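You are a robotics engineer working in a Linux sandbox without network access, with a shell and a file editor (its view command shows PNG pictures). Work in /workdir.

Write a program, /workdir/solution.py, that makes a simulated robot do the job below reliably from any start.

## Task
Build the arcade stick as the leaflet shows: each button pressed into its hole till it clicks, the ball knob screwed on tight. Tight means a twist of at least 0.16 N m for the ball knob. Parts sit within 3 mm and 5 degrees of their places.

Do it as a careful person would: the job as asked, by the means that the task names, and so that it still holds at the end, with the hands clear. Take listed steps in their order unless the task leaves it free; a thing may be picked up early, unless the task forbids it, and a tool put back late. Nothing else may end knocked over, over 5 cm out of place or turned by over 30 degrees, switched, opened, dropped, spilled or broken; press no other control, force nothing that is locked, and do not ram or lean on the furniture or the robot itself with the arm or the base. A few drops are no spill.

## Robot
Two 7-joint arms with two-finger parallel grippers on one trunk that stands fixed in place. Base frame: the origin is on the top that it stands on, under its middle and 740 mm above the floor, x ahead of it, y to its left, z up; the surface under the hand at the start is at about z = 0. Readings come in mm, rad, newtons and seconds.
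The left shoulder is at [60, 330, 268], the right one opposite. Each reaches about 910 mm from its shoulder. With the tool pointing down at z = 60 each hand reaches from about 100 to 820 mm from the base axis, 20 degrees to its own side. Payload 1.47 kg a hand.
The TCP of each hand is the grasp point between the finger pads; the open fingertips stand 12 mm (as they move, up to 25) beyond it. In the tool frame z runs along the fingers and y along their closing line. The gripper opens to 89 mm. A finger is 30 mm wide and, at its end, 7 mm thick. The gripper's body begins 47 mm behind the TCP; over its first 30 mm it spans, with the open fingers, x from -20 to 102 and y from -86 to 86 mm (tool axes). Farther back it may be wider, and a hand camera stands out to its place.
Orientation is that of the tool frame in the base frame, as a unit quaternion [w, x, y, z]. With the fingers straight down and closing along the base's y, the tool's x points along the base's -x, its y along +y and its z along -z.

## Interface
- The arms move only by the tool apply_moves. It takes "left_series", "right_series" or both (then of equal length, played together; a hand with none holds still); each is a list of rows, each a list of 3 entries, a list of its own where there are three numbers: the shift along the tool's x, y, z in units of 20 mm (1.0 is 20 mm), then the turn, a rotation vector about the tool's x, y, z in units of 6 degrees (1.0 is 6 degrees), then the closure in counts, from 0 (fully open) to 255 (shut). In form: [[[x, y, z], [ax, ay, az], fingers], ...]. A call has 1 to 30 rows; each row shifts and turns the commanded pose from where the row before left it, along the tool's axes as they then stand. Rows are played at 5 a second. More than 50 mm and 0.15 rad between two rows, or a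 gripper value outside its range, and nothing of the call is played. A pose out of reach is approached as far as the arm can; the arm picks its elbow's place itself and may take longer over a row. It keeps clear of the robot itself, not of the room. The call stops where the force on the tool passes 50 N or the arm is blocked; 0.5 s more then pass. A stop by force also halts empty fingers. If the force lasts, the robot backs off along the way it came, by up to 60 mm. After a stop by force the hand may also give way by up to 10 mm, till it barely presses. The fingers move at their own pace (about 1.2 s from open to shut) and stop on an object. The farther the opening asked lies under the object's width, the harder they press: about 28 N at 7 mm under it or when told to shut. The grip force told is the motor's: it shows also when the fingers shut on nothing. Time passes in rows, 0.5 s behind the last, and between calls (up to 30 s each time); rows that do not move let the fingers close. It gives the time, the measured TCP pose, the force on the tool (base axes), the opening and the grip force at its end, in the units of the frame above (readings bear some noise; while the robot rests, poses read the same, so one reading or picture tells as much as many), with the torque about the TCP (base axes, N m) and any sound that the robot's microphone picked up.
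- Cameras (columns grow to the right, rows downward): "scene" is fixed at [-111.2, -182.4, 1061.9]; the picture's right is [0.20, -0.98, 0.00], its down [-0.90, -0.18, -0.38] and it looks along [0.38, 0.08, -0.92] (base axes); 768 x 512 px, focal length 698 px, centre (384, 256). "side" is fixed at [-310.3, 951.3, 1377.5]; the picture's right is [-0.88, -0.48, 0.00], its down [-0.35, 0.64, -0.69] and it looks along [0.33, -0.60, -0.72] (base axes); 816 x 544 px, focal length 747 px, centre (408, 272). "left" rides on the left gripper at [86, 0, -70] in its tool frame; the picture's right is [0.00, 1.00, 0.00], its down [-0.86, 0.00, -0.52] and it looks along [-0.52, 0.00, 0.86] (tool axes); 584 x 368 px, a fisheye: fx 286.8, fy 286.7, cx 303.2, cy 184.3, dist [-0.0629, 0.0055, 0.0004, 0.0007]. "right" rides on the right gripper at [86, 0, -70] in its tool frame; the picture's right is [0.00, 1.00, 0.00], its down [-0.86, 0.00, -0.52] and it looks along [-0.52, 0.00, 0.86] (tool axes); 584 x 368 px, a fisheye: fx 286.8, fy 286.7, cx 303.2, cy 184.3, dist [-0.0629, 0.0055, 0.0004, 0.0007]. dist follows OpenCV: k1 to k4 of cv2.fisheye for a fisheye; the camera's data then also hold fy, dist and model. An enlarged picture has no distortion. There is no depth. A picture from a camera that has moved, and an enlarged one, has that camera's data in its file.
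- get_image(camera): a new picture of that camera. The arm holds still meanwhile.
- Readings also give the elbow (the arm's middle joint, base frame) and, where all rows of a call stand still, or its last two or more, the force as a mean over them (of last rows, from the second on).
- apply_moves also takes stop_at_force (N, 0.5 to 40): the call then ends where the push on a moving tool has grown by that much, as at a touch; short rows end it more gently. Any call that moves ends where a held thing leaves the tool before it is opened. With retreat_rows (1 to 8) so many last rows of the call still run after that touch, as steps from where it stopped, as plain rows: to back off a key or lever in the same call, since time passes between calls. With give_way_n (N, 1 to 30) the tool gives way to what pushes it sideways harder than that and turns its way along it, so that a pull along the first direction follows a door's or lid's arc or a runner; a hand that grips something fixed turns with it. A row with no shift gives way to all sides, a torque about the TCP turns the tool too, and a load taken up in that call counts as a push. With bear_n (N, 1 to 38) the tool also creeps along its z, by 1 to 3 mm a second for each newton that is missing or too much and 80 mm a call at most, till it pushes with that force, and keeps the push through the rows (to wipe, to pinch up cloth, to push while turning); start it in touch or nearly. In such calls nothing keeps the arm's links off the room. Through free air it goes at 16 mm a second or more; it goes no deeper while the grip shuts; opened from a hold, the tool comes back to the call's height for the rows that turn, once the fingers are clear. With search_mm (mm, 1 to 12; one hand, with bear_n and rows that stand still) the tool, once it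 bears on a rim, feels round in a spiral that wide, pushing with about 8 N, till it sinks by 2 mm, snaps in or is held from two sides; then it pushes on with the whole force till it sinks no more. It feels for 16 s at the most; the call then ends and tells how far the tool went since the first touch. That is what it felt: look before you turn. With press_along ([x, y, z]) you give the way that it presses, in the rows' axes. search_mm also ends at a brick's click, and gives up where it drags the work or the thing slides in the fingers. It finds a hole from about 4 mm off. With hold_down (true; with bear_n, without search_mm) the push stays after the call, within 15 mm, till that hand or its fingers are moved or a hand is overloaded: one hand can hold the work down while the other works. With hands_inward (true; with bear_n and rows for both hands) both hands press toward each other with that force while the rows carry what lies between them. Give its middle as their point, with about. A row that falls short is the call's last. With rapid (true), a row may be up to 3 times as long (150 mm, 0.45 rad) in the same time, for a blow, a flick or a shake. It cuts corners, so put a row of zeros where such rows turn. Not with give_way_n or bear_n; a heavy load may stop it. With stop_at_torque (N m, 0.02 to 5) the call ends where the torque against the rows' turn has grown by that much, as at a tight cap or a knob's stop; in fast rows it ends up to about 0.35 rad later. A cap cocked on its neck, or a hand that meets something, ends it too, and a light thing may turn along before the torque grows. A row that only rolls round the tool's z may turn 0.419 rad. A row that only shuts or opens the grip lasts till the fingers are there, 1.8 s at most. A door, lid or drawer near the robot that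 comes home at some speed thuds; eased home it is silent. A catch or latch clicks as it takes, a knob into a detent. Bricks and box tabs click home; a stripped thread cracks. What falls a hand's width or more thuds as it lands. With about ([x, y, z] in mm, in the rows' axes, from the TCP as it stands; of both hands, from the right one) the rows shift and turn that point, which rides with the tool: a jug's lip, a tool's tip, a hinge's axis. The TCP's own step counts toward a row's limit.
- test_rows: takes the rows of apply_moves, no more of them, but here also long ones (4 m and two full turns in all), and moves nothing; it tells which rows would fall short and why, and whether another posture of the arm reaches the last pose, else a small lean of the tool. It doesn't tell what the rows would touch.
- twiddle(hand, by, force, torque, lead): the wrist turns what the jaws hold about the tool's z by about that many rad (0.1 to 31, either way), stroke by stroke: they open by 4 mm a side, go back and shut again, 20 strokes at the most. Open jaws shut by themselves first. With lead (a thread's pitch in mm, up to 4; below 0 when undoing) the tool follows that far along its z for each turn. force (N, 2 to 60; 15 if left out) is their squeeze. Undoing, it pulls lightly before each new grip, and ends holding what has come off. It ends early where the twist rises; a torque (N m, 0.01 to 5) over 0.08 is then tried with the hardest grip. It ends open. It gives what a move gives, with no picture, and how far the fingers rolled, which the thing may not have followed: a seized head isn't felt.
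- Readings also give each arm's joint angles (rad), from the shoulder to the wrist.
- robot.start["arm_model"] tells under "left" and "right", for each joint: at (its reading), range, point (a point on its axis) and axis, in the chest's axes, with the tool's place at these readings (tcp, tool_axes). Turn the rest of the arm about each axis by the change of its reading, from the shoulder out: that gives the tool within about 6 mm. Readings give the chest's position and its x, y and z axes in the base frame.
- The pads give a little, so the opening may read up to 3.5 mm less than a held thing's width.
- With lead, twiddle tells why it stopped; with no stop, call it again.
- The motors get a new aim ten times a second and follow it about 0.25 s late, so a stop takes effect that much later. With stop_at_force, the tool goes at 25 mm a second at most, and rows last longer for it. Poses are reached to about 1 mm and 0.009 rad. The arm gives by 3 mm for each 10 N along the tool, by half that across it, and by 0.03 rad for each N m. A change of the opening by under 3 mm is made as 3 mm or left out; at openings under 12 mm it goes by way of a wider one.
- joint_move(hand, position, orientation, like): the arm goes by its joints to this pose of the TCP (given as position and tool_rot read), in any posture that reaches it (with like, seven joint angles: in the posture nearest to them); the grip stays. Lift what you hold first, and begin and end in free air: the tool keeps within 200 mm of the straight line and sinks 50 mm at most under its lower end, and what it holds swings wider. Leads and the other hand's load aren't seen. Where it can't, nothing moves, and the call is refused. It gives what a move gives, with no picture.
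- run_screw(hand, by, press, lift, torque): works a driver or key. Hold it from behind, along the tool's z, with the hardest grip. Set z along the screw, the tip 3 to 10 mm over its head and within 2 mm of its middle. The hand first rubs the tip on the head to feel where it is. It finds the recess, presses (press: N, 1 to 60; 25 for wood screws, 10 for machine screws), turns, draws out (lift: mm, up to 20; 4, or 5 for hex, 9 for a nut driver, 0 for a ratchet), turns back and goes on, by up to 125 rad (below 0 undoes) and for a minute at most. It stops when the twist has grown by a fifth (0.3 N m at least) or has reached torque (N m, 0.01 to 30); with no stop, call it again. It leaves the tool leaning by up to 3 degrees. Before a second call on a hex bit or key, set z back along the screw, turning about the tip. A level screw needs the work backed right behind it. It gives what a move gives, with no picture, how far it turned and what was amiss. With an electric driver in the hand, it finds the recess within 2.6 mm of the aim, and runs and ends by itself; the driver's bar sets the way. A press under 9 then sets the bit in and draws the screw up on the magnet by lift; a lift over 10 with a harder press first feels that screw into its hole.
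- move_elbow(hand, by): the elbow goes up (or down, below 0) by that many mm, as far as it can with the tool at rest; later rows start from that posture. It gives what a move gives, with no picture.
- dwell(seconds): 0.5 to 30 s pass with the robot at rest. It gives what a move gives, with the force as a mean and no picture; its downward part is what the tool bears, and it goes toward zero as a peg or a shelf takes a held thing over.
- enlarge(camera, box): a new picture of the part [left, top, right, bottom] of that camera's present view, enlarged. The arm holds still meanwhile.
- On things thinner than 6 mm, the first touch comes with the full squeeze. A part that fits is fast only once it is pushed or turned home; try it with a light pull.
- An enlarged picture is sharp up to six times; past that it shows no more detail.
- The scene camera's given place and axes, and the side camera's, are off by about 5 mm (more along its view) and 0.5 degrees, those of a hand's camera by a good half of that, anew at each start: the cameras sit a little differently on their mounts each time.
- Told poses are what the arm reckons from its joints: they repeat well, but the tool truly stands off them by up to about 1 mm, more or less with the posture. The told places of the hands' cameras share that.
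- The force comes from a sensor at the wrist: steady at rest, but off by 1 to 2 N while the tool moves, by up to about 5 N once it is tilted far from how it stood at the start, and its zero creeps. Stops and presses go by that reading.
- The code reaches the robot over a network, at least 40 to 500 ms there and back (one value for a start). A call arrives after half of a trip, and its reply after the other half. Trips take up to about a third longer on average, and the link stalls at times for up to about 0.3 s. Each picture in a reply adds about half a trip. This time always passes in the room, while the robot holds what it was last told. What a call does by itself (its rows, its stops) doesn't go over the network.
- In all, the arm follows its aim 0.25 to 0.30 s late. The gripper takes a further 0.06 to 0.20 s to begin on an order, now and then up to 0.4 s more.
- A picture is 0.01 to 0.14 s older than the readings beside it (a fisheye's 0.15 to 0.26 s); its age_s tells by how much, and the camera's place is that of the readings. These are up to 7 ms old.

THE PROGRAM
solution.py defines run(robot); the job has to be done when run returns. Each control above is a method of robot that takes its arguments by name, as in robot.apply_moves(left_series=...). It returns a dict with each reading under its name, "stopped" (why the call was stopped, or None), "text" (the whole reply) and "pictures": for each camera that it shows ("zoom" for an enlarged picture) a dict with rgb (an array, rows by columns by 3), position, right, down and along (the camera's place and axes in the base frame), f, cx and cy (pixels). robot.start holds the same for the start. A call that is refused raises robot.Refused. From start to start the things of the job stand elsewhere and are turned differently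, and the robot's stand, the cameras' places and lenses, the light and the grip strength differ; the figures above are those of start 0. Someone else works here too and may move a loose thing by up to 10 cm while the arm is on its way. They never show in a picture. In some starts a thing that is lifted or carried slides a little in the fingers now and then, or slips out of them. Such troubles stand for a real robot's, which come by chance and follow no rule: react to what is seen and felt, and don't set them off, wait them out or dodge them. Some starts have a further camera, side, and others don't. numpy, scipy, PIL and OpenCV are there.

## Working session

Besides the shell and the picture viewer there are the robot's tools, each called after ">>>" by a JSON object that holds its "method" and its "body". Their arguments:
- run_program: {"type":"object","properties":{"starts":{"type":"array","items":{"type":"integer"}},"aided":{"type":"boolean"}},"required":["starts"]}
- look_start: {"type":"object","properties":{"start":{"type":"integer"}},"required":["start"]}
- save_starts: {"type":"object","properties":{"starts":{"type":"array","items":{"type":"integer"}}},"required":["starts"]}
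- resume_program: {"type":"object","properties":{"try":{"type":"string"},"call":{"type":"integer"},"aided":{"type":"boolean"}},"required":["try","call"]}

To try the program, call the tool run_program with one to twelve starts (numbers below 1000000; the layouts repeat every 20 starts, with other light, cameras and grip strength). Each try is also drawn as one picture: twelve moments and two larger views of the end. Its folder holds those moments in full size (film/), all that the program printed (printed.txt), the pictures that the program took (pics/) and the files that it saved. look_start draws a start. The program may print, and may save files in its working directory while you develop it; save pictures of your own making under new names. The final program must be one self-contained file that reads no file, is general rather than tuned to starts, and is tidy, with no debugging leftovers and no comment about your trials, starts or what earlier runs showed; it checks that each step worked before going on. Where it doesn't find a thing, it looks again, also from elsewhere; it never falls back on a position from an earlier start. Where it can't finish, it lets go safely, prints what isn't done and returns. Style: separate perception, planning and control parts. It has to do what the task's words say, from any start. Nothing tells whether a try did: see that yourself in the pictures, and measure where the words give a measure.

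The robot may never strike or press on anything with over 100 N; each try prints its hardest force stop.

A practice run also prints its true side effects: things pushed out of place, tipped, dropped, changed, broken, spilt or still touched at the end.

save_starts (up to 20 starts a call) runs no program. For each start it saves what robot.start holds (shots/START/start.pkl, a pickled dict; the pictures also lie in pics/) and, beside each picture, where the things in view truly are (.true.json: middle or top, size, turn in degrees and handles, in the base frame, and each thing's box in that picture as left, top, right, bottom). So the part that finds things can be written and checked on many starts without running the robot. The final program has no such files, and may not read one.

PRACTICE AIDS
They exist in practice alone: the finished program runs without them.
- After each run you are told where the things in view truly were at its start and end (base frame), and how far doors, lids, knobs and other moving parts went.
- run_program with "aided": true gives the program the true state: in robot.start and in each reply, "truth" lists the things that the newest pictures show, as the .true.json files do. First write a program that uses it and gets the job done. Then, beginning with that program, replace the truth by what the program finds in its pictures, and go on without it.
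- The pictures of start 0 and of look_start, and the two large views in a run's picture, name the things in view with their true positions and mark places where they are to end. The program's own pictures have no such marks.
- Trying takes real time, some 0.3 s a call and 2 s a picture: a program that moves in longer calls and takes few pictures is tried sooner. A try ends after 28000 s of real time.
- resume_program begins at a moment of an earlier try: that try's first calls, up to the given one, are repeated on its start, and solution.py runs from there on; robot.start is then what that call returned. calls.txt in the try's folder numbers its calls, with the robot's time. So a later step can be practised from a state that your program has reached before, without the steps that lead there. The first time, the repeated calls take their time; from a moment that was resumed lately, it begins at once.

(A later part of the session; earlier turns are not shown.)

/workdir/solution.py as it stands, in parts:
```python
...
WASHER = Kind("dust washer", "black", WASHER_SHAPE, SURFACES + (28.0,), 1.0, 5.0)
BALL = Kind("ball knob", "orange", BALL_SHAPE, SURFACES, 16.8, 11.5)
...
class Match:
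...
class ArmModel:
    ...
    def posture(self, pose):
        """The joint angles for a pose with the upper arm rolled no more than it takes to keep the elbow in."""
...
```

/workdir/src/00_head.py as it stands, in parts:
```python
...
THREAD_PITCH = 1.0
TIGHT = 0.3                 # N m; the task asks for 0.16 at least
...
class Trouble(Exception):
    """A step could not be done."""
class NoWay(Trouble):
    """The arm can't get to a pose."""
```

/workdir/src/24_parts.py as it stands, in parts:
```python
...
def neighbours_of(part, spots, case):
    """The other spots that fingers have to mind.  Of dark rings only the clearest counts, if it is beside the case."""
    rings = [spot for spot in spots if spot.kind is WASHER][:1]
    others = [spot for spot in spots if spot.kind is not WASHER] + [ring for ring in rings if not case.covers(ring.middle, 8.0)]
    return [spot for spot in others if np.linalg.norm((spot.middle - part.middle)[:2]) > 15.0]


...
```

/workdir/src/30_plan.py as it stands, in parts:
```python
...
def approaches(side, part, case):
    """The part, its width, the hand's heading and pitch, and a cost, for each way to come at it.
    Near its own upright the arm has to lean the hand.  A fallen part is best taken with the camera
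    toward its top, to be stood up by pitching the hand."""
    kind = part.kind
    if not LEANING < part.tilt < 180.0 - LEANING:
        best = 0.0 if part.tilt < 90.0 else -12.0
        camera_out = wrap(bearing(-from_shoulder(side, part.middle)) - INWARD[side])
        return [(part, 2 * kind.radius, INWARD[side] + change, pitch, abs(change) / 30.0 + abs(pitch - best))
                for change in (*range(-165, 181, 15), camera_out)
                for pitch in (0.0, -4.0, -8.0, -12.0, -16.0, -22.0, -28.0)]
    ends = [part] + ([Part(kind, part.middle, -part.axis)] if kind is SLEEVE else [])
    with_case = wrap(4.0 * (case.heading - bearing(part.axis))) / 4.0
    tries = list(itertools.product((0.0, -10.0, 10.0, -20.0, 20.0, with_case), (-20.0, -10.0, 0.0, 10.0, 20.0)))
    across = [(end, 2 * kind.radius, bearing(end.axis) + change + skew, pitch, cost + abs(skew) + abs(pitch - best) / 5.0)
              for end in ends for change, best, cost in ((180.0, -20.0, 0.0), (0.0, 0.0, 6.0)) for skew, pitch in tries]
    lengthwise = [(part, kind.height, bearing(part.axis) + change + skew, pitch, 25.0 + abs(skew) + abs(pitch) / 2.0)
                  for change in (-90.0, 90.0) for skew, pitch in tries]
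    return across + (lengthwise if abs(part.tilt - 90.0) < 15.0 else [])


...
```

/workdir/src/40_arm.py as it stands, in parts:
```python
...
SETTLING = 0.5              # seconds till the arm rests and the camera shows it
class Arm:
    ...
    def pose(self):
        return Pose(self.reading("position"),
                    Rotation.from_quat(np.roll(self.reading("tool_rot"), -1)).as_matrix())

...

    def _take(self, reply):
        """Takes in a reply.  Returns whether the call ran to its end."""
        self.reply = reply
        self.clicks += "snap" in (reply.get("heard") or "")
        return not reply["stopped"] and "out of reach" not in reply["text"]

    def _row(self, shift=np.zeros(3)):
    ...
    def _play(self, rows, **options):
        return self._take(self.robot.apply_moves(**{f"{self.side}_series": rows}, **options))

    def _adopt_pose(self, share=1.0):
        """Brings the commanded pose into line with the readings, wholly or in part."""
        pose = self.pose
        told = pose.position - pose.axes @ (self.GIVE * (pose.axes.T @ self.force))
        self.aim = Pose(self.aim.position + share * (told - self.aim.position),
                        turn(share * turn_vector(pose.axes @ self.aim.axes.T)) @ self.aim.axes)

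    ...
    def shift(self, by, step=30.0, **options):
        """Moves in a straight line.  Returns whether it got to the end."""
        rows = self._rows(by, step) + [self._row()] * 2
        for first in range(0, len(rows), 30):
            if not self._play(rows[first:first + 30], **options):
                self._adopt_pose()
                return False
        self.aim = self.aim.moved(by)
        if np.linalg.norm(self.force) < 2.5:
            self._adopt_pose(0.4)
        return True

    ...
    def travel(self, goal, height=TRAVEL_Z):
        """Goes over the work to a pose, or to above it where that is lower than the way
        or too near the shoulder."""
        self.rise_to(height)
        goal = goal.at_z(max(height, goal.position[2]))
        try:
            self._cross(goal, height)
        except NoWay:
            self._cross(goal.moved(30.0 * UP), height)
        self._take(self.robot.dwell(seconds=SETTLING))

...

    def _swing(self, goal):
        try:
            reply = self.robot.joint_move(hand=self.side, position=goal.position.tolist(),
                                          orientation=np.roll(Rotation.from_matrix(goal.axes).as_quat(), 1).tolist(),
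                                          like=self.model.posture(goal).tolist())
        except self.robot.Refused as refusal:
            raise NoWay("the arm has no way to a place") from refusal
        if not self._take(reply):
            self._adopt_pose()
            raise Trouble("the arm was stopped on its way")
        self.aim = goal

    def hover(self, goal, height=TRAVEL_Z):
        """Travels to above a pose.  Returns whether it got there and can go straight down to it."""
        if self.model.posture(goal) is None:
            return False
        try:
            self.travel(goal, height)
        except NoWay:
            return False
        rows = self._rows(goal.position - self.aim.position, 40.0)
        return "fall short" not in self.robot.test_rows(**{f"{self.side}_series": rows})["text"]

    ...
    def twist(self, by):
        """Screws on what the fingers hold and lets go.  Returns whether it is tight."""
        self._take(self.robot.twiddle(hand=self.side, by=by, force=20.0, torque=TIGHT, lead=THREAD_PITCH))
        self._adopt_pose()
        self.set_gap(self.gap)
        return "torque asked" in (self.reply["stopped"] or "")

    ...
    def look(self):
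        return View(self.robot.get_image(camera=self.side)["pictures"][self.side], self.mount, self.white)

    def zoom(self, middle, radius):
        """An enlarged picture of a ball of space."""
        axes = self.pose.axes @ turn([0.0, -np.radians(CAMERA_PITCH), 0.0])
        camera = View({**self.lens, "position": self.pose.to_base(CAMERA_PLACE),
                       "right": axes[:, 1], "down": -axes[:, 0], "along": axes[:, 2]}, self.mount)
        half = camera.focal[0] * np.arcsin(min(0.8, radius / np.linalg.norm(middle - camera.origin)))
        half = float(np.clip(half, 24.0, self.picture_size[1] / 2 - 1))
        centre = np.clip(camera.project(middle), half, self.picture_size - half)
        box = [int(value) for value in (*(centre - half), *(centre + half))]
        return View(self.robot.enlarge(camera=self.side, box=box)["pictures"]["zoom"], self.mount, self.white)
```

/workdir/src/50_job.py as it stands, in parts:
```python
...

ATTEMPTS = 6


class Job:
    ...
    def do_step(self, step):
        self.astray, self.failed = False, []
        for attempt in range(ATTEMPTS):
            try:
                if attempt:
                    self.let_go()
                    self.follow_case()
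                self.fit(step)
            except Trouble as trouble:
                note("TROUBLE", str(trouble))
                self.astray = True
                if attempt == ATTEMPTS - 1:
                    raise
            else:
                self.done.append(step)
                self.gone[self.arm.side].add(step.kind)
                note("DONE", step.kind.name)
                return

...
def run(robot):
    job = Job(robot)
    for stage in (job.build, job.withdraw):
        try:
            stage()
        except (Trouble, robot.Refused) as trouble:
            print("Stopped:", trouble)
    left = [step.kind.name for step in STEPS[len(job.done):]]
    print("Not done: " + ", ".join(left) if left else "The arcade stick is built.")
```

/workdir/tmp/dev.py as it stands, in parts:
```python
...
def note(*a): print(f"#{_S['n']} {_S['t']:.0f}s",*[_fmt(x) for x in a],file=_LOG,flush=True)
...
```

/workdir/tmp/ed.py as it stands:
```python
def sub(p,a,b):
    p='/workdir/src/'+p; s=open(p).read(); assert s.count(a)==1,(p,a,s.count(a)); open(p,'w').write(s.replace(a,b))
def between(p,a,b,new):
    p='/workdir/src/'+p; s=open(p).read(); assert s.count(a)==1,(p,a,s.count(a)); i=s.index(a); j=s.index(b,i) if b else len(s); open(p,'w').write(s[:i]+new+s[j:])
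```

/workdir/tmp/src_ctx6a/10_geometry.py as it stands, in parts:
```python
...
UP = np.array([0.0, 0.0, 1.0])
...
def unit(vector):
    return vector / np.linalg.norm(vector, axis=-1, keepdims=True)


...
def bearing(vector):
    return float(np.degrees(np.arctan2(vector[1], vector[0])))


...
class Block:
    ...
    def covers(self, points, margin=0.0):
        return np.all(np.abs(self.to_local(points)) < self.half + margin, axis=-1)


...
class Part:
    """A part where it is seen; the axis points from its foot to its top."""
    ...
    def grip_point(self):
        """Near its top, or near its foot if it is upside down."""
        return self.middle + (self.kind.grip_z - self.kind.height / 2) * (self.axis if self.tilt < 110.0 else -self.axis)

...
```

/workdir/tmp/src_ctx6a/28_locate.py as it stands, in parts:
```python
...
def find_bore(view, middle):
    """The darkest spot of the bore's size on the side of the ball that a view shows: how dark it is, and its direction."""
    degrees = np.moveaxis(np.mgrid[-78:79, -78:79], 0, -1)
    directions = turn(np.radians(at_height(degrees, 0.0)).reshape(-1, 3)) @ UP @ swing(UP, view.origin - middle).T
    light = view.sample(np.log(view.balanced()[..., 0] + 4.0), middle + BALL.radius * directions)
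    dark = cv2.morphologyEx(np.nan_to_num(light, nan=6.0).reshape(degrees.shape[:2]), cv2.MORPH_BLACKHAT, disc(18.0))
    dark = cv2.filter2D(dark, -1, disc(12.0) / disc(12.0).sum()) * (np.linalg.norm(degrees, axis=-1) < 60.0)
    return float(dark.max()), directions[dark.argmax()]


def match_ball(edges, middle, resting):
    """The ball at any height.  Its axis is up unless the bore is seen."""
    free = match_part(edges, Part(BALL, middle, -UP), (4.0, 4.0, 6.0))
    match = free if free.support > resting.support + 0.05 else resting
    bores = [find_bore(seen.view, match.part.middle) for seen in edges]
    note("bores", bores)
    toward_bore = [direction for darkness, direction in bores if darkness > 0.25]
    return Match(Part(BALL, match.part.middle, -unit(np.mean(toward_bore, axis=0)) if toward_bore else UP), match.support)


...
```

```bash
cd /workdir; ls runs | tail -8; for r in runs/040_*; do echo == $r; grep -n -B8 -A6 "TROUBLE" $r/log.txt | cut -c1-190 | head -90; done
```

```text
036_start9
037_start10
037_start8
038_start2
039_start10
039_start8
040_start17
040_start7
== runs/040_start17
4-#52 70s TARGET tight right [-101.86,-334.25] 55.04
5-#56 85s grasp [272.6,-158.24,45.6] -135.0 0.0 8.0 1.5
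6-#62 94s gripped 32.8 [-0.3,-0.26,-0.1] [-0.01,0.03,0.6]
7-#67 101s put down [343.55,171.85,93.5] -90.0 0.0 0.0
8-#69 105s   touched at [0.25,-0.05,2.3]
9-#76 113s grasp [343.76,173.56,103.13] -90.0 22.0 -0.19 0.0
10-#78 116s   SHORT (right hand out of reach, approached as far as the arm can: row 5 (row 5: the arm would meet the other arm; short by 5.0 )
11-#79 117s MET -18.27
12:#79 117s TROUBLE the fingers met something on the way down to the red button
13-#90 131s on place red button 0.25 [-0.4,2.4,-2.8]
14-#99 143s match red button 0.62 red button@[343.64,172.44,52.0]ax[0.0,0.0,1.0]
15-#103 153s grasp [343.64,172.44,93.6] -90.0 0.0 8.0 -0.0
16-#106 159s gripped 32.8 [-0.34,-0.04,-0.0] [0.02,0.32,0.56]
17-#111 164s refined [0.07,0.37,0.0]
18-#112 164s in hand 0.64 0.64 [-0.0,0.25,0.25]
== runs/040_start7
69-#412 641s match yellow button 0.64 yellow button@[398.76,-396.77,0.0]ax[0.0,0.0,1.0]
70-#416 656s grasp [395.41,-396.77,41.25] -0.0 12.0 8.0 15.0
71-#423 667s gripped 32.8 [-0.01,0.47,-0.75] [-0.04,0.47,1.12]
72-#428 676s refined [0.18,0.73,0.0]
73-#429 676s in hand 0.7 0.7 [0.5,-0.25,-0.05]
74-#434 684s lowered [0.27,0.0,47.6] [-0.3,-3.1,3.19]
75-#434 684s slid True 47.6 [-0.3,-3.1,3.19]
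76-#444 695s on place yellow button 0.38 [-0.2,-2.4,12.8]
77:#444 695s TROUBLE the yellow button is not in its place
78-#453 704s on place yellow button 0.38 [0.25,-2.4,12.45]
79-#462 715s match yellow button 0.62 yellow button@[311.29,-126.09,41.1]ax[0.0,-0.16,0.99]
80-#466 729s grasp [311.47,-135.61,86.28] 91.13 20.0 3.43 2.28
81-#473 740s gripped 33.1 [0.33,0.21,0.72] [-0.35,0.53,1.17]
82-#478 747s put down [344.35,24.78,98.99] -90.0 10.0 0.83
83-#480 752s   touched at [0.35,0.02,-0.39]
--
120-#671 1046s gripped 33.1 [0.09,-0.25,0.67] [-0.36,-0.43,0.02]
121-#678 1057s SABOTAGE placed [0.6,0.03,0.12]
122-#691 1075s match green button 0.67 green button@[190.39,361.3,0.0]ax[0.0,0.0,1.0]
123-#695 1087s grasp [195.61,358.29,40.43] 150.0 22.0 8.0 24.0
124-#702 1098s gripped 33.1 [0.19,0.71,0.07] [-1.07,-1.0,0.36]
125-#707 1105s refined [0.05,-0.21,0.0]
126-#708 1105s in hand 0.71 0.72 [-1.35,0.45,0.4]
127-#709 1107s   SHORT (left hand out of reach, approached as far as the arm can: row 2 (row 2: the arm would meet the other arm; short by 13.0 )
128:#709 1107s TROUBLE the arm was stopped on its way
129-#713 1111s put down [344.0,16.67,92.56] 90.0 22.5 0.58
130-#715 1116s   touched at [0.6,-0.27,0.14]
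131-#728 1131s on place green button 0.25 [-2.4,-1.15,-2.8]
132-#737 1142s match green button 0.63 green button@[344.39,23.1,52.0]ax[0.0,0.0,1.0]
133-#741 1152s grasp [344.39,23.1,93.6] 90.0 0.0 8.0 -0.0
134-#748 1162s gripped 33.1 [0.21,-0.2,0.9] [-0.59,-0.54,0.4]
```

```bash
cd /workdir && grep -h " grasp " runs/021_*/log.txt runs/024_*/log.txt runs/033_*/log.txt | awk '{print $6}' | sort -n | uniq -c; echo; for f in runs/021_*/log.txt runs/024_*/log.txt runs/033_*/log.txt runs/03[4-9]_*/log.txt; do awk -v f=$f '/ grasp /{p=$6} / slid /{if(p>0) s=$0} /on place/{if(s){print f,p,s,"|",$0; s=""}}' $f; done | cut -c1-190
```

```text
    160 0.0
     42 4.0
     27 8.0
     31 12.0
     18 16.0
      1 22.0

runs/021_start20/log.txt 4.0 #75 123s slid True 47.5 [-2.12,-1.51,4.81] | #85 137s on place red button 0.69 [0.25,-0.45,0.8]
runs/021_start20/log.txt 8.0 #177 299s slid True 40.5 [0.52,-0.08,-0.02] | #187 312s on place yellow button 0.7 [0.25,0.95,0.55]
runs/021_start20/log.txt 16.0 #230 388s slid True 43.28 [0.08,0.39,-0.19] | #240 402s on place yellow button 0.67 [0.45,-1.2,0.3]
runs/021_start20/log.txt 8.0 #280 474s slid True 39.4 [0.08,0.39,-0.51] | #290 488s on place green button 0.66 [0.25,0.45,1.7]
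runs/021_start20/log.txt 4.0 #331 560s slid True 46.7 [-0.51,3.57,5.71] | #341 574s on place green button 0.63 [0.5,0.25,0.5]
runs/021_start21/log.txt 12.0 #129 211s slid True 44.3 [0.91,0.2,-0.42] | #139 225s on place red button 0.69 [-0.25,-0.65,1.65]
runs/021_start21/log.txt 12.0 #288 469s slid True 40.0 [-0.22,-0.36,0.1] | #298 482s on place green button 0.64 [0.0,-0.7,0.8]
runs/021_start21/log.txt 16.0 #342 558s slid True 45.01 [0.97,-0.3,-0.79] | #352 571s on place green button 0.59 [0.25,0.0,0.95]
runs/021_start21/log.txt 4.0 #392 639s slid True 44.3 [0.57,-0.13,-0.14] | #402 653s on place blue button 0.67 [0.25,0.0,1.25]
runs/021_start21/log.txt 8.0 #448 729s slid True 44.4 [-0.07,-0.15,-0.18] | #458 742s on place blue button 0.67 [0.25,0.0,1.0]
runs/021_start23/log.txt 12.0 #124 192s slid True 43.4 [0.56,-0.46,-0.29] | #134 205s on place red button 0.63 [-0.7,0.0,0.75]
runs/021_start23/log.txt 4.0 #177 277s slid True 43.8 [0.42,-0.47,-0.36] | #187 290s on place yellow button 0.64 [-0.45,0.2,0.8]
runs/021_start23/log.txt 16.0 #329 515s slid True 43.4 [0.9,-0.41,-0.76] | #339 528s on place green button 0.61 [-0.45,-0.45,1.65]
runs/021_start23/log.txt 4.0 #383 602s slid True 39.8 [0.48,-0.1,-0.58] | #393 615s on place blue button 0.63 [0.25,-0.25,1.0]
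runs/021_start24/log.txt 12.0 #122 156s slid True 44.3 [-1.09,-2.26,0.56] | #132 166s on place red button 0.7 [-0.2,-0.25,0.8]
runs/021_start24/log.txt 4.0 #204 262s slid True 40.0 [0.17,-0.69,0.35] | #214 273s on place yellow button 0.67 [-0.45,0.0,1.25]
runs/021_start24/log.txt 16.0 #363 474s slid True 43.29 [-0.03,-0.26,0.29] | #373 485s on place green button 0.61 [-0.45,0.0,1.0]
runs/021_start24/log.txt 4.0 #412 540s slid True 45.0 [-0.23,-0.69,0.51] | #422 550s on place blue button 0.65 [-0.25,-0.2,1.2]
runs/021_start24/log.txt 8.0 #460 603s slid True 40.9 [0.01,-0.03,-0.59] | #470 614s on place blue button 0.66 [-0.25,0.45,1.45]
runs/021_start25/log.txt 8.0 #130 184s slid True 42.8 [-0.16,0.18,0.2] | #140 195s on place red button 0.68 [0.0,0.75,1.2]
runs/021_start25/log.txt 4.0 #184 263s slid True 44.1 [-0.14,0.25,0.26] | #194 274s on place yellow button 0.71 [-0.45,0.45,0.55]
runs/021_start25/log.txt 4.0 #240 344s slid True 44.09 [0.16,-0.35,-0.35] | #250 355s on place yellow button 0.68 [-0.25,-0.25,0.75]
runs/021_start25/log.txt 16.0 #339 487s slid True 43.5 [-0.22,0.45,0.35] | #349 498s on place green button 0.65 [0.25,0.25,0.95]
runs/021_start25/log.txt 8.0 #444 639s slid True 39.5 [0.34,-0.54,-0.72] | #454 651s on place blue button 0.64 [0.0,-0.25,0.75]
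runs/021_start26/log.txt 8.0 #123 181s slid True 43.8 [-0.2,-0.49,0.56] | #133 193s on place red button 0.7 [-0.2,-0.25,1.5]
runs/021_start26/log.txt 4.0 #174 259s slid True 43.2 [-0.02,0.1,0.57] | #184 270s on place yellow button 0.71 [0.0,-0.25,1.95]
runs/021_start26/log.txt 12.0 #222 332s slid False 47.41 [0.3,-1.2,0.6] | #232 344s on place yellow button 0.71 [0.45,-0.95,0.05]
runs/021_start26/log.txt 16.0 #328 492s slid True 43.81 [-0.28,0.44,0.9] | #338 505s on place green button 0.6 [0.0,0.0,1.25]
runs/021_start27/log.txt 4.0 #75 116s slid True 47.2 [-1.76,-2.39,5.41] | #85 129s on place red button 0.71 [0.7,-0.25,0.75]
runs/021_start27/log.txt 16.0 #232 368s slid True 47.51 [-2.74,-2.67,8.07] | #242 382s on place yellow button 0.69 [0.7,-1.45,-0.45]
runs/021_start27/log.txt 4.0 #278 443s slid True 40.4 [-0.19,-0.12,-0.47] | #288 456s on place green button 0.68 [0.0,-0.25,0.3]
runs/021_start27/log.txt 4.0 #333 529s slid True 45.0 [-0.16,-0.23,0.48] | #343 541s on place green button 0.6 [-0.25,0.0,1.25]
runs/021_start27/log.txt 4.0 #471 744s slid True 39.7 [0.0,-0.6,-0.23] | #481 757s on place blue button 0.69 [0.25,-0.45,0.8]
runs/021_start28/log.txt 8.0 #122 162s slid True 43.49 [0.12,0.12,-0.16] | #132 172s on place red button 0.66 [0.0,-0.25,1.75]
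runs/021_start28/log.txt 4.0 #173 232s slid True 45.4 [0.13,0.0,-0.09] | #183 242s on place yellow button 0.68 [0.0,-0.7,1.95]
runs/021_start28/log.txt 4.0 #226 304s slid True 43.3 [0.39,0.11,0.61] | #236 316s on place yellow button 0.67 [0.7,-0.95,-0.15]
runs/021_start28/log.txt 12.0 #277 377s slid True 40.41 [0.49,0.53,0.12] | #287 388s on place green button 0.65 [0.0,0.0,0.5]
runs/021_start28/log.txt 16.0 #328 448s slid True 44.69 [0.22,0.11,0.21] | #338 459s on place green button 0.61 [0.0,-0.5,1.5]
runs/021_start28/log.txt 4.0 #375 517s slid True 40.6 [0.21,0.08,0.08] | #385 528s on place blue button 0.7 [0.0,-0.7,1.5]
runs/021_start28/log.txt 12.0 #427 588s slid True 44.0 [0.4,0.33,-0.16] | #437 598s on place blue button 0.66 [-0.25,-0.5,0.5]
runs/021_start29/log.txt 4.0 #122 157s slid True 44.3 [-0.06,-0.08,0.1] | #132 167s on place red button 0.72 [-0.25,0.0,0.75]
runs/021_start29/log.txt 8.0 #222 291s slid True 44.4 [0.1,-0.5,-0.64] | #232 301s on place yellow button 0.68 [0.0,-0.25,0.75]
runs/021_start29/log.txt 12.0 #332 434s slid True 43.49 [0.05,-0.25,0.31] | #342 445s on place green button 0.64 [-0.25,-0.25,1.3]
runs/021_start29/log.txt 4.0 #417 546s slid True 39.5 [0.19,-0.12,0.35] | #427 557s on place blue button 0.71 [-0.45,0.25,0.55]
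runs/021_start29/log.txt 4.0 #474 622s slid True 39.9 [0.08,-0.16,-0.11] | #484 632s on place blue button 0.66 [0.45,0.2,1.65]
runs/021_start32/log.txt 8.0 #122 186s slid True 44.0 [0.7,-0.54,-0.09] | #132 200s on place red button 0.7 [0.0,-0.45,1.45]
runs/021_start32/log.txt 4.0 #169 262s slid True 43.5 [0.96,0.02,-0.59] | #179 276s on place yellow button 0.69 [0.7,-0.25,1.5]
runs/021_start32/log.txt 8.0 #225 351s slid True 43.6 [-0.33,-0.25,-0.55] | #235 364s on place yellow button 0.68 [0.0,0.0,0.8]
runs/021_start32/log.txt 12.0 #328 515s slid True 44.39 [0.95,0.43,-0.25] | #338 528s on place green button 0.61 [0.5,-0.45,1.2]
runs/024_start30/log.txt 16.0 #123 164s slid True 44.01 [0.65,0.9,-0.3] | #133 174s on place red button 0.7 [0.0,0.0,1.25]
runs/024_start30/log.txt 4.0 #173 232s slid True 44.0 [0.59,0.71,-0.3] | #183 242s on place yellow button 0.66 [-0.2,-0.05,1.05]
runs/024_start30/log.txt 12.0 #224 301s slid True 46.09 [0.52,0.27,-0.25] | #234 312s on place yellow button 0.66 [0.0,-0.7,-0.15]
runs/024_start30/log.txt 16.0 #331 454s slid True 38.87 [0.78,0.83,-0.19] | #341 466s on place green button 0.63 [-0.2,-0.45,0.7]
runs/024_start30/log.txt 4.0 #381 526s slid True 43.6 [0.66,0.1,-0.3] | #391 538s on place blue button 0.68 [-0.45,0.45,0.8]
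runs/024_start30/log.txt 8.0 #437 605s slid True 46.9 [-1.51,-1.72,4.58] | #447 617s on place blue button 0.65 [0.2,-0.3,0.7]
runs/024_start33/log.txt 8.0 #123 176s slid True 45.4 [0.14,0.12,0.33] | #133 188s on place red button 0.68 [0.7,-0.45,1.7]
runs/024_start33/log.txt 4.0 #177 255s slid True 42.6 [0.0,-0.65,0.09] | #187 267s on place yellow button 0.66 [0.7,-0.45,1.45]
runs/024_start33/log.txt 12.0 #228 331s slid True 46.99 [0.46,-0.17,0.96] | #238 344s on place yellow button 0.7 [0.25,-0.5,0.25]
runs/024_start33/log.txt 16.0 #323 474s slid True 43.19 [-0.08,-0.38,-0.04] | #333 487s on place green button 0.59 [0.0,0.0,0.75]
runs/024_start35/log.txt 16.0 #126 177s slid True 44.01 [0.97,0.4,0.48] | #136 188s on place red button 0.62 [-0.95,0.0,1.0]
runs/024_start35/log.txt 12.0 #342 481s slid True 44.69 [0.17,-0.01,0.43] | #352 492s on place green button 0.6 [0.0,0.0,1.25]
runs/024_start35/log.txt 4.0 #396 559s slid True 44.1 [0.88,0.15,0.2] | #406 571s on place blue button 0.65 [0.25,0.2,1.75]
runs/024_start35/log.txt 12.0 #448 634s slid True 46.6 [0.57,0.44,-0.36] | #458 646s on place blue button 0.64 [0.0,0.0,1.45]
runs/033_start42/log.txt 8.0 #123 199s slid True 43.41 [-0.22,0.53,0.03] | #133 212s on place red button 0.7 [0.0,-0.7,1.7]
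runs/033_start42/log.txt 4.0 #173 284s slid True 44.7 [0.07,-0.03,-0.04] | #183 300s on place yellow button 0.7 [0.0,-0.7,1.45]
runs/033_start42/log.txt 8.0 #225 375s slid True 43.5 [0.17,-0.25,-0.09] | #235 388s on place yellow button 0.71 [0.45,-0.7,0.1]
runs/033_start42/log.txt 12.0 #354 593s slid True 43.79 [-0.24,0.17,-0.43] | #364 606s on place green button 0.63 [-0.2,0.25,1.4]
runs/033_start42/log.txt 12.0 #464 781s slid True 43.6 [0.05,-0.27,0.22] | #474 794s on place blue button 0.68 [0.2,-0.05,0.7]
runs/033_start44/log.txt 12.0 #122 186s slid True 44.6 [-0.33,-0.1,-0.02] | #132 198s on place red button 0.66 [-0.45,-0.25,1.5]
runs/033_start44/log.txt 16.0 #323 495s slid True 44.6 [-0.55,0.12,-0.29] | #333 506s on place green button 0.62 [0.0,-0.5,2.0]
runs/033_start44/log.txt 4.0 #377 577s slid True 43.2 [-0.6,0.12,-0.13] | #387 588s on place blue button 0.68 [0.0,0.0,1.5]
runs/033_start44/log.txt 8.0 #433 661s slid True 46.6 [-1.08,-0.49,-0.45] | #443 673s on place blue button 0.66 [0.0,-0.25,0.5]
runs/033_start47/log.txt 4.0 #71 110s slid True 44.9 [-0.06,-0.23,-0.13] | #81 122s on place red button 0.69 [0.0,-0.25,0.5]
runs/033_start47/log.txt 16.0 #227 363s slid True 44.41 [0.46,-0.49,0.33] | #237 375s on place yellow button 0.71 [0.0,-1.4,-0.15]
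runs/033_start47/log.txt 4.0 #274 440s slid True 39.9 [-0.04,0.61,-0.29] | #284 452s on place green button 0.66 [-0.25,-0.25,1.45]
runs/033_start47/log.txt 4.0 #322 517s slid True 42.8 [0.33,-0.15,-0.44] | #332 528s on place green button 0.59 [-0.45,-0.45,1.7]
runs/033_start48/log.txt 8.0 #122 175s slid True 43.49 [0.05,0.16,-0.03] | #132 186s on place red button 0.66 [0.0,-0.25,1.25]
runs/033_start48/log.txt 4.0 #174 251s slid True 43.3 [0.03,0.21,0.03] | #184 262s on place yellow button 0.67 [0.25,-0.5,1.5]
runs/033_start48/log.txt 4.0 #227 327s slid True 44.1 [-0.04,-0.06,0.38] | #237 338s on place yellow button 0.69 [-0.25,0.0,0.55]
runs/033_start48/log.txt 12.0 #278 405s slid True 46.01 [0.37,0.09,0.23] | #288 416s on place green button 0.67 [0.25,-0.45,1.05]
runs/033_start48/log.txt 12.0 #334 489s slid True 44.2 [0.01,0.3,0.17] | #344 500s on place green button 0.61 [-0.45,-0.45,1.2]
runs/033_start48/log.txt 4.0 #387 567s slid True 39.6 [0.04,0.19,0.17] | #397 578s on place blue button 0.65 [0.0,0.25,0.55]
runs/033_start48/log.txt 12.0 #443 650s slid True 44.2 [0.39,0.43,0.84] | #453 661s on place blue button 0.68 [0.25,-0.45,0.8]
runs/033_start49/log.txt 4.0 #126 196s slid True 44.8 [-0.13,-0.61,-0.4] | #136 208s on place red button 0.69 [0.0,0.25,1.0]
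runs/033_start49/log.txt 8.0 #226 358s slid True 44.4 [0.28,0.18,-0.08] | #236 370s on place yellow button 0.71 [0.0,-0.45,0.1]
runs/033_start49/log.txt 12.0 #332 526s slid True 44.69 [0.07,-0.67,-0.56] | #342 539s on place green button 0.58 [-0.45,-0.2,1.65]
runs/033_start49/log.txt 22.0 #385 612s slid True 45.4 [0.24,-0.62,-0.29] | #395 626s on place blue button 0.7 [0.0,-0.25,1.25]
runs/033_start49/log.txt 4.0 #437 700s slid True 41.9 [0.36,-0.45,-0.38] | #447 711s on place blue button 0.66 [0.2,-0.3,0.7]
runs/033_start51/log.txt 12.0 #126 194s slid True 44.0 [0.09,-0.29,0.16] | #136 206s on place red button 0.67 [-0.2,-0.25,1.0]
runs/033_start51/log.txt 8.0 #287 442s slid True 45.3 [0.7,0.04,0.53] | #297 454s on place green button 0.64 [-0.45,0.0,0.75]
runs/033_start51/log.txt 12.0 #343 530s slid True 45.21 [0.05,-0.26,-0.02] | #353 542s on place green button 0.63 [-0.25,-0.25,0.55]
runs/033_start51/log.txt 8.0 #445 691s slid True 44.0 [0.01,-0.44,0.31] | #455 702s on place blue button 0.66 [0.0,-0.5,0.5]
runs/033_start53/log.txt 8.0 #119 211s slid True 44.5 [-0.03,-0.08,0.0] | #129 224s on place red button 0.69 [0.25,-0.5,1.05]
runs/033_start53/log.txt 4.0 #170 302s slid True 42.49 [0.0,0.09,-0.03] | #180 317s on place yellow button 0.68 [0.0,0.25,1.2]
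runs/033_start53/log.txt 12.0 #222 399s slid True 47.4 [-0.36,-0.68,-0.29] | #232 413s on place yellow button 0.69 [0.25,-0.25,0.05]
runs/033_start53/log.txt 16.0 #327 586s slid True 44.52 [-0.2,0.09,-0.09] | #337 600s on place green button 0.6 [0.25,-0.7,1.2]
runs/033_start54/log.txt 8.0 #130 214s slid True 43.8 [-0.22,-0.39,-0.3] | #140 226s on place red button 0.7 [-0.45,-0.5,1.5]
runs/033_start54/log.txt 4.0 #175 289s slid True 43.6 [-0.1,-0.35,-0.29] | #185 303s on place yellow button 0.69 [0.5,-0.05,1.05]
runs/033_start54/log.txt 8.0 #231 384s slid True 44.3 [0.29,0.25,0.63] | #241 397s on place yellow button 0.66 [-0.25,-0.45,0.8]
runs/033_start54/log.txt 16.0 #329 552s slid True 44.1 [-1.79,-0.29,-0.61] | #339 566s on place green button 0.62 [0.0,0.25,1.0]
runs/033_start55/log.txt 16.0 #125 176s slid True 44.1 [0.0,0.29,-0.27] | #135 187s on place red button 0.65 [-0.7,0.7,1.25]
runs/033_start55/log.txt 12.0 #321 456s slid True 43.8 [-0.25,0.34,-0.49] | #331 467s on place green button 0.62 [0.05,-0.2,1.4]
runs/033_start55/log.txt 4.0 #375 535s slid True 44.5 [-0.55,0.22,-0.33] | #385 546s on place blue button 0.66 [0.0,-0.2,1.45]
runs/033_start55/log.txt 12.0 #427 610s slid True 46.7 [0.63,-0.77,0.82] | #437 620s on place blue button 0.63 [0.0,-0.95,0.05]
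runs/033_start56/log.txt 8.0 #122 167s slid True 44.5 [-0.01,-0.05,0.42] | #132 178s on place red button 0.67 [0.25,0.25,1.7]
runs/033_start56/log.txt 12.0 #333 464s slid True 47.7 [-2.45,3.91,9.17] | #343 475s on place green button 0.62 [-0.45,0.0,1.7]
runs/033_start56/log.txt 8.0 #387 543s slid True 45.39 [0.06,-0.36,0.11] | #397 553s on place blue button 0.67 [0.25,-0.25,1.25]
runs/033_start56/log.txt 12.0 #443 621s slid True 43.22 [0.19,0.16,-0.11] | #453 631s on place blue button 0.66 [-0.25,0.45,0.95]
runs/033_start57/log.txt 12.0 #122 168s slid True 44.51 [0.35,-0.3,-0.36] | #132 178s on place red button 0.7 [-0.25,0.5,0.25]
runs/033_start57/log.txt 4.0 #172 238s slid True 44.1 [0.45,-0.12,-0.26] | #182 249s on place yellow button 0.69 [0.0,0.0,0.8]
runs/033_start57/log.txt 16.0 #329 462s slid True 43.09 [0.53,-0.46,-0.42] | #339 473s on place green button 0.62 [0.25,-0.7,1.7]
runs/033_start57/log.txt 4.0 #380 536s slid True 42.5 [0.58,-0.5,-0.03] | #390 547s on place blue button 0.69 [0.0,-0.25,1.0]
runs/033_start57/log.txt 4.0 #432 609s slid True 44.6 [0.0,0.02,0.16] | #442 620s on place blue button 0.66 [0.25,0.25,1.0]
runs/033_start58/log.txt 8.0 #124 184s slid True 44.11 [-0.28,0.04,0.33] | #134 197s on place red button 0.7 [0.25,-0.5,1.3]
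runs/033_start58/log.txt 4.0 #226 339s slid True 43.4 [-0.12,0.39,-0.36] | #236 350s on place yellow button 0.68 [-0.25,-0.45,0.35]
runs/033_start58/log.txt 12.0 #332 498s slid True 44.29 [0.2,0.45,0.24] | #342 510s on place green button 0.62 [0.5,0.25,0.5]
runs/033_start58/log.txt 12.0 #432 654s slid True 46.51 [0.48,0.4,0.26] | #442 665s on place blue button 0.66 [0.0,-0.7,0.75]
runs/034_start15/log.txt 16.0 #121 184s slid True 45.02 [0.09,0.03,-0.31] | #131 195s on place red button 0.64 [0.0,0.0,1.25]
runs/034_start2/log.txt 22.0 #110 185s slid True 47.19 [-0.21,-1.55,1.49] | #120 197s on place red button 0.68 [0.45,-0.5,0.95]
runs/034_start2/log.txt 16.0 #196 334s slid True 46.19 [-0.6,-0.52,0.16] | #206 346s on place red button 0.72 [0.0,0.0,0.75]
runs/034_start2/log.txt 22.0 #282 490s slid True 45.4 [-0.41,-0.41,0.21] | #292 502s on place yellow button 0.7 [0.7,0.0,1.25]
runs/034_start2/log.txt 22.0 #359 627s slid True 46.7 [0.17,-0.89,-0.81] | #369 639s on place yellow button 0.69 [0.0,-0.25,0.75]
runs/034_start2/log.txt 12.0 #471 820s slid True 42.65 [-0.89,-0.8,0.37] | #481 833s on place green button 0.68 [0.7,0.25,1.0]
runs/035_start10/log.txt 22.0 #102 145s slid True 47.39 [-0.01,-2.22,3.2] | #112 155s on place red button 0.66 [-0.25,-0.5,0.95]
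runs/035_start15/log.txt 22.0 #98 150s slid True 47.69 [-1.5,-0.7,0.1] | #108 162s on place red button 0.65 [0.0,-0.45,1.05]
runs/035_start15/log.txt 28.0 #177 278s slid True 40.18 [0.43,0.22,-0.39] | #188 290s on place red button 0.64 [0.25,-0.45,1.45]
runs/035_start15/log.txt 22.0 #260 436s slid True 47.11 [0.42,-0.08,0.26] | #270 447s on place yellow button 0.64 [0.25,-0.25,1.5]
runs/035_start15/log.txt 22.0 #341 568s slid True 46.79 [-0.96,-0.23,-0.41] | #351 578s on place yellow button 0.61 [-0.25,0.0,1.5]
runs/035_start15/log.txt 16.0 #422 698s slid True 45.1 [-0.93,0.39,-0.35] | #432 708s on place green button 0.63 [0.0,-0.5,0.25]
runs/035_start15/log.txt 16.0 #506 836s slid True 43.5 [0.36,-0.39,-0.7] | #516 848s on place green button 0.6 [0.25,-0.45,1.45]
runs/035_start15/log.txt 22.0 #590 982s slid True 45.99 [-0.41,-0.48,-0.22] | #600 992s on place blue button 0.67 [-0.2,-0.25,1.5]
runs/035_start2/log.txt 22.0 #106 181s slid True 46.19 [0.1,0.06,-0.45] | #116 193s on place red button 0.67 [0.2,-0.05,0.7]
runs/035_start2/log.txt 16.0 #192 339s slid True 46.41 [-0.56,-0.4,0.29] | #202 351s on place red button 0.72 [0.25,0.0,0.8]
runs/035_start2/log.txt 22.0 #283 506s slid True 45.8 [-0.36,-0.51,0.14] | #293 518s on place yellow button 0.69 [0.25,0.25,1.0]
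runs/035_start2/log.txt 22.0 #365 655s slid True 45.79 [0.5,-0.33,-0.34] | #375 667s on place yellow button 0.7 [0.0,-0.25,0.3]
runs/035_start2/log.txt 22.0 #449 804s slid True 46.22 [0.24,-0.66,-0.52] | #459 817s on place green button 0.63 [0.45,0.2,2.2]
runs/035_start2/log.txt 22.0 #532 952s slid True 47.03 [-1.52,1.76,3.54] | #542 965s on place green button 0.61 [0.5,0.0,0.95]
runs/035_start2/log.txt 16.0 #623 1118s slid True 45.89 [-1.02,-0.41,0.51] | #633 1131s on place blue button 0.67 [0.5,0.2,0.8]
runs/035_start2/log.txt 22.0 #704 1265s slid True 46.21 [0.26,-0.31,-0.26] | #714 1278s on place blue button 0.66 [0.25,-0.7,1.25]
runs/035_start7/log.txt 22.0 #112 176s slid True 47.2 [-0.91,-1.94,0.51] | #122 186s on place red button 0.7 [-0.25,-0.5,0.25]
runs/035_start7/log.txt 22.0 #199 313s slid True 43.21 [-0.11,-0.52,0.33] | #209 323s on place red button 0.7 [0.0,0.0,1.25]
runs/035_start7/log.txt 16.0 #329 527s slid True 44.03 [-0.19,-0.48,-0.31] | #339 538s on place yellow button 0.7 [0.0,-1.2,0.5]
runs/036_start15/log.txt 28.0 #297 488s slid True 38.2 [0.72,-0.04,-0.39] | #308 500s on place yellow button 0.64 [-0.25,0.7,0.75]
runs/036_start15/log.txt 22.0 #380 617s slid True 46.48 [-0.9,-0.47,-0.87] | #390 627s on place yellow button 0.61 [0.0,-0.5,0.95]
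runs/036_start15/log.txt 22.0 #562 892s slid True 46.59 [0.55,-0.75,-0.45] | #572 902s on place green button 0.61 [0.5,-0.2,1.4]
runs/036_start15/log.txt 28.0 #655 1043s slid True 40.7 [0.47,-0.33,-0.71] | #666 1054s on place blue button 0.65 [0.25,0.45,0.8]
runs/036_start9/log.txt 28.0 #182 363s slid True 40.8 [-0.24,-0.19,0.19] | #193 376s on place red button 0.64 [0.45,-0.05,0.7]
runs/036_start9/log.txt 28.0 #371 678s slid True 41.4 [0.0,0.23,0.8] | #382 692s on place yellow button 0.71 [-0.2,0.7,0.55]
runs/036_start9/log.txt 22.0 #456 833s slid True 46.79 [0.58,0.0,0.34] | #466 845s on place yellow button 0.65 [0.45,-0.25,0.5]
runs/036_start9/log.txt 28.0 #642 1151s slid True 39.3 [-0.51,-0.24,1.16] | #652 1164s on place green button 0.61 [0.25,0.95,1.0]
runs/036_start9/log.txt 22.0 #723 1307s slid True 46.73 [-0.77,0.06,1.3] | #733 1319s on place blue button 0.69 [-0.45,0.45,0.8]
runs/039_start8/log.txt 28.0 #244 413s slid True 46.19 [0.51,0.12,0.05] | #255 426s on place red button 0.69 [-0.45,-0.25,1.25]
runs/039_start8/log.txt 28.0 #456 776s slid True 47.12 [-1.3,1.01,1.95] | #466 788s on place yellow button 0.7 [0.0,-0.7,-0.15]
```

```bash
cd /workdir/tmp && cp -r ../src src_ctx7a && python3 - <<'P'
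from ed import *
sub('40_arm.py','''    def _take(self, reply):
        """Takes in a reply.  Returns whether the call ran to its end."""
        self.reply = reply
        self.clicks += "snap" in (reply.get("heard") or "")
        return not reply["stopped"] and "out of reach" not in reply["text"]
''','''    def _ask(self, control, **arguments):
        try:
            return getattr(self.robot, control)(**arguments)
        except self.robot.Refused as refusal:
            raise NoWay(f"the robot refused {control}") from refusal

    def _do(self, control, **arguments):
        """Makes a call that gives readings.  Returns whether it ran to its end."""
        self.reply = self._ask(control, **arguments)
        self.clicks += "snap" in (self.reply.get("heard") or "")
        return not self.reply["stopped"] and "out of reach" not in self.reply["text"]
''')
sub('40_arm.py','''self._take(self.robot.apply_moves(**{f"{self.side}_series": rows}, **options))''','''self._do("apply_moves", **{f"{self.side}_series": rows}, **options)''')
sub('40_arm.py','''self._take(self.robot.dwell(seconds=SETTLING))''','''self._do("dwell", seconds=SETTLING)''')
between('40_arm.py','    def _swing(self, goal):','            self._adopt_pose()\n            raise Trouble("the arm was stopped on its way")\n        self.aim = goal','''    def _swing(self, goal):
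        orientation = np.roll(Rotation.from_matrix(goal.axes).as_quat(), 1)
        if not self._do("joint_move", hand=self.side, position=goal.position.tolist(),
                        orientation=orientation.tolist(), like=self.model.posture(goal).tolist()):
''')
sub('40_arm.py','''self.robot.test_rows(**{f"{self.side}_series": rows})["text"]''','''self._ask("test_rows", **{f"{self.side}_series": rows})["text"]''')
sub('40_arm.py','''self._take(self.robot.twiddle(hand=self.side, by=by, force=20.0, torque=TIGHT, lead=THREAD_PITCH))''','''self._do("twiddle", hand=self.side, by=by, force=20.0, torque=TIGHT, lead=THREAD_PITCH)''')
sub('40_arm.py','''self.robot.get_image(camera=self.side)''','''self._ask("get_image", camera=self.side)''')
sub('40_arm.py','''self.robot.enlarge(camera=self.side, box=box)''','''self._ask("enlarge", camera=self.side, box=box)''')
sub('00_head.py','''    """The arm can't get to a pose."""''','''    """The arm can't do what it is asked."""''')
sub('50_job.py','''ATTEMPTS = 6
''','''ATTEMPTS = 6
SETBACKS = (Trouble, ValueError, cv2.error)     # the last two come of pictures with nothing to fit to
''')
sub('50_job.py','''            except Trouble as trouble:
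                note("TROUBLE", str(trouble))''','''            except SETBACKS:
                note("TROUBLE", why())''')
sub('50_job.py','''        except (Trouble, robot.Refused) as trouble:
            print("Stopped:", trouble)''','''        except SETBACKS as setback:
            print("Stopped:", setback)''')
P
cd /workdir; cat >> tmp/dev.py <<'P'
def why():
    import sys, traceback
    e=sys.exc_info()[1]
    return str(e) if isinstance(e,Trouble) else traceback.format_exc()
P
cat > tmp/lint.py <<'P'
import ast,sys,re,collections
src=open('/workdir/solution.py').read(); t=ast.parse(src)
loads=collections.Counter(n.id for n in ast.walk(t) if isinstance(n,ast.Name) and isinstance(n.ctx,ast.Load))
attrs=collections.Counter(n.attr for n in ast.walk(t) if isinstance(n,ast.Attribute) and isinstance(n.ctx,ast.Load))
defined=set(dir(__builtins__))
for n in t.body:
    names=[]
    if isinstance(n,(ast.Import,ast.ImportFrom)): names=[a.asname or a.name for a in n.names]
    elif isinstance(n,(ast.FunctionDef,ast.ClassDef)): names=[n.name]
    elif isinstance(n,ast.Assign): names=[x.id for tg in n.targets for x in ast.walk(tg) if isinstance(x,ast.Name)]
    for x in names:
        defined.add(x)
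        if not loads[x] and x!='run': print('unused global',x)
    if isinstance(n,ast.ClassDef):
        for m in n.body:
            if isinstance(m,ast.FunctionDef) and not m.name.startswith('__') and not attrs[m.name]: print('unused method',n.name,m.name)
for n in ast.walk(t):
    if isinstance(n,ast.Attribute) and isinstance(n.ctx,ast.Store) and not attrs[n.attr]: print('unused attr',n.attr)
    if isinstance(n,ast.FunctionDef):
        st={x.id for x in ast.walk(n) if isinstance(x,ast.Name) and isinstance(x.ctx,ast.Store)}|{a.arg for a in n.args.args}
        ld={x.id for x in ast.walk(n) if isinstance(x,ast.Name) and isinstance(x.ctx,ast.Load)}
        for x in st-ld-{'_','self'}: print('unused local',n.name,x)
alls={x.id for x in ast.walk(t) if isinstance(x,ast.Name) and isinstance(x.ctx,ast.Store)}|{a.arg for a in ast.walk(t) if isinstance(a,ast.arg)}|{x.name for x in ast.walk(t) if isinstance(x,(ast.FunctionDef,ast.ExceptHandler)) and x.name}
for x in loads:
    if x not in defined and x not in alls: print('undefined',x)
for i,l in enumerate(src.split('\n'),1):
    if len(l)>120: print('long',i,len(l),l.strip()[:60])
    if l!=l.rstrip(): print('trailing',i)
P
./build.sh && python3 tmp/lint.py; wc -l solution.py
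```

```text
long 247 121 return self.middle + (self.kind.grip_z - self.kind.height / 
long 600 128 others = [spot for spot in spots if spot.kind is not WASHER]
long 795 123 """The darkest spot of the bore's size on the side of the ba
long 810 122 return Match(Part(BALL, match.part.middle, -unit(np.mean(tow
long 1102 122 across = [(end, 2 * kind.radius, bearing(end.axis) + change 
1757 solution.py
```

```bash
cd /workdir/tmp && python3 - <<'P'
from ed import *
sub('10_geometry.py','''        return self.middle + (self.kind.grip_z - self.kind.height / 2) * (self.axis if self.tilt < 110.0 else -self.axis)''','''        upward = self.axis if self.tilt < 110.0 else -self.axis
        return self.middle + (self.kind.grip_z - self.kind.height / 2) * upward''')
sub('24_parts.py','''    rings = [spot for spot in spots if spot.kind is WASHER][:1]
    others = [spot for spot in spots if spot.kind is not WASHER] + [ring for ring in rings if not case.covers(ring.middle, 8.0)]
''','''    rings = [spot for spot in spots if spot.kind is WASHER]
    others = [spot for spot in spots if spot.kind is not WASHER]
    others += [ring for ring in rings[:1] if not case.covers(ring.middle, 8.0)]
''')
sub('28_locate.py','''    """The darkest spot of the bore's size on the side of the ball that a view shows: how dark it is, and its direction."""''','''    """The darkest spot of the bore's size that a view shows on the ball: how dark it is, and its direction."""''')
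sub('28_locate.py','''    return Match(Part(BALL, match.part.middle, -unit(np.mean(toward_bore, axis=0)) if toward_bore else UP), match.support)''','''    axis = -unit(np.mean(toward_bore, axis=0)) if toward_bore else UP
    return Match(Part(BALL, match.part.middle, axis), match.support)''')
sub('30_plan.py','''    across = [(end, 2 * kind.radius, bearing(end.axis) + change + skew, pitch, cost + abs(skew) + abs(pitch - best) / 5.0)
''','''    across = [(end, 2 * kind.radius, bearing(end.axis) + change + skew, pitch,
               cost + abs(skew) + abs(pitch - best) / 5.0)
''')
P
cd /workdir; ./build.sh && python3 tmp/lint.py; cp solution.py tmp/clean_ctx7a.py; ./build.sh tmp/dev.py
```

```text
(no output)
```

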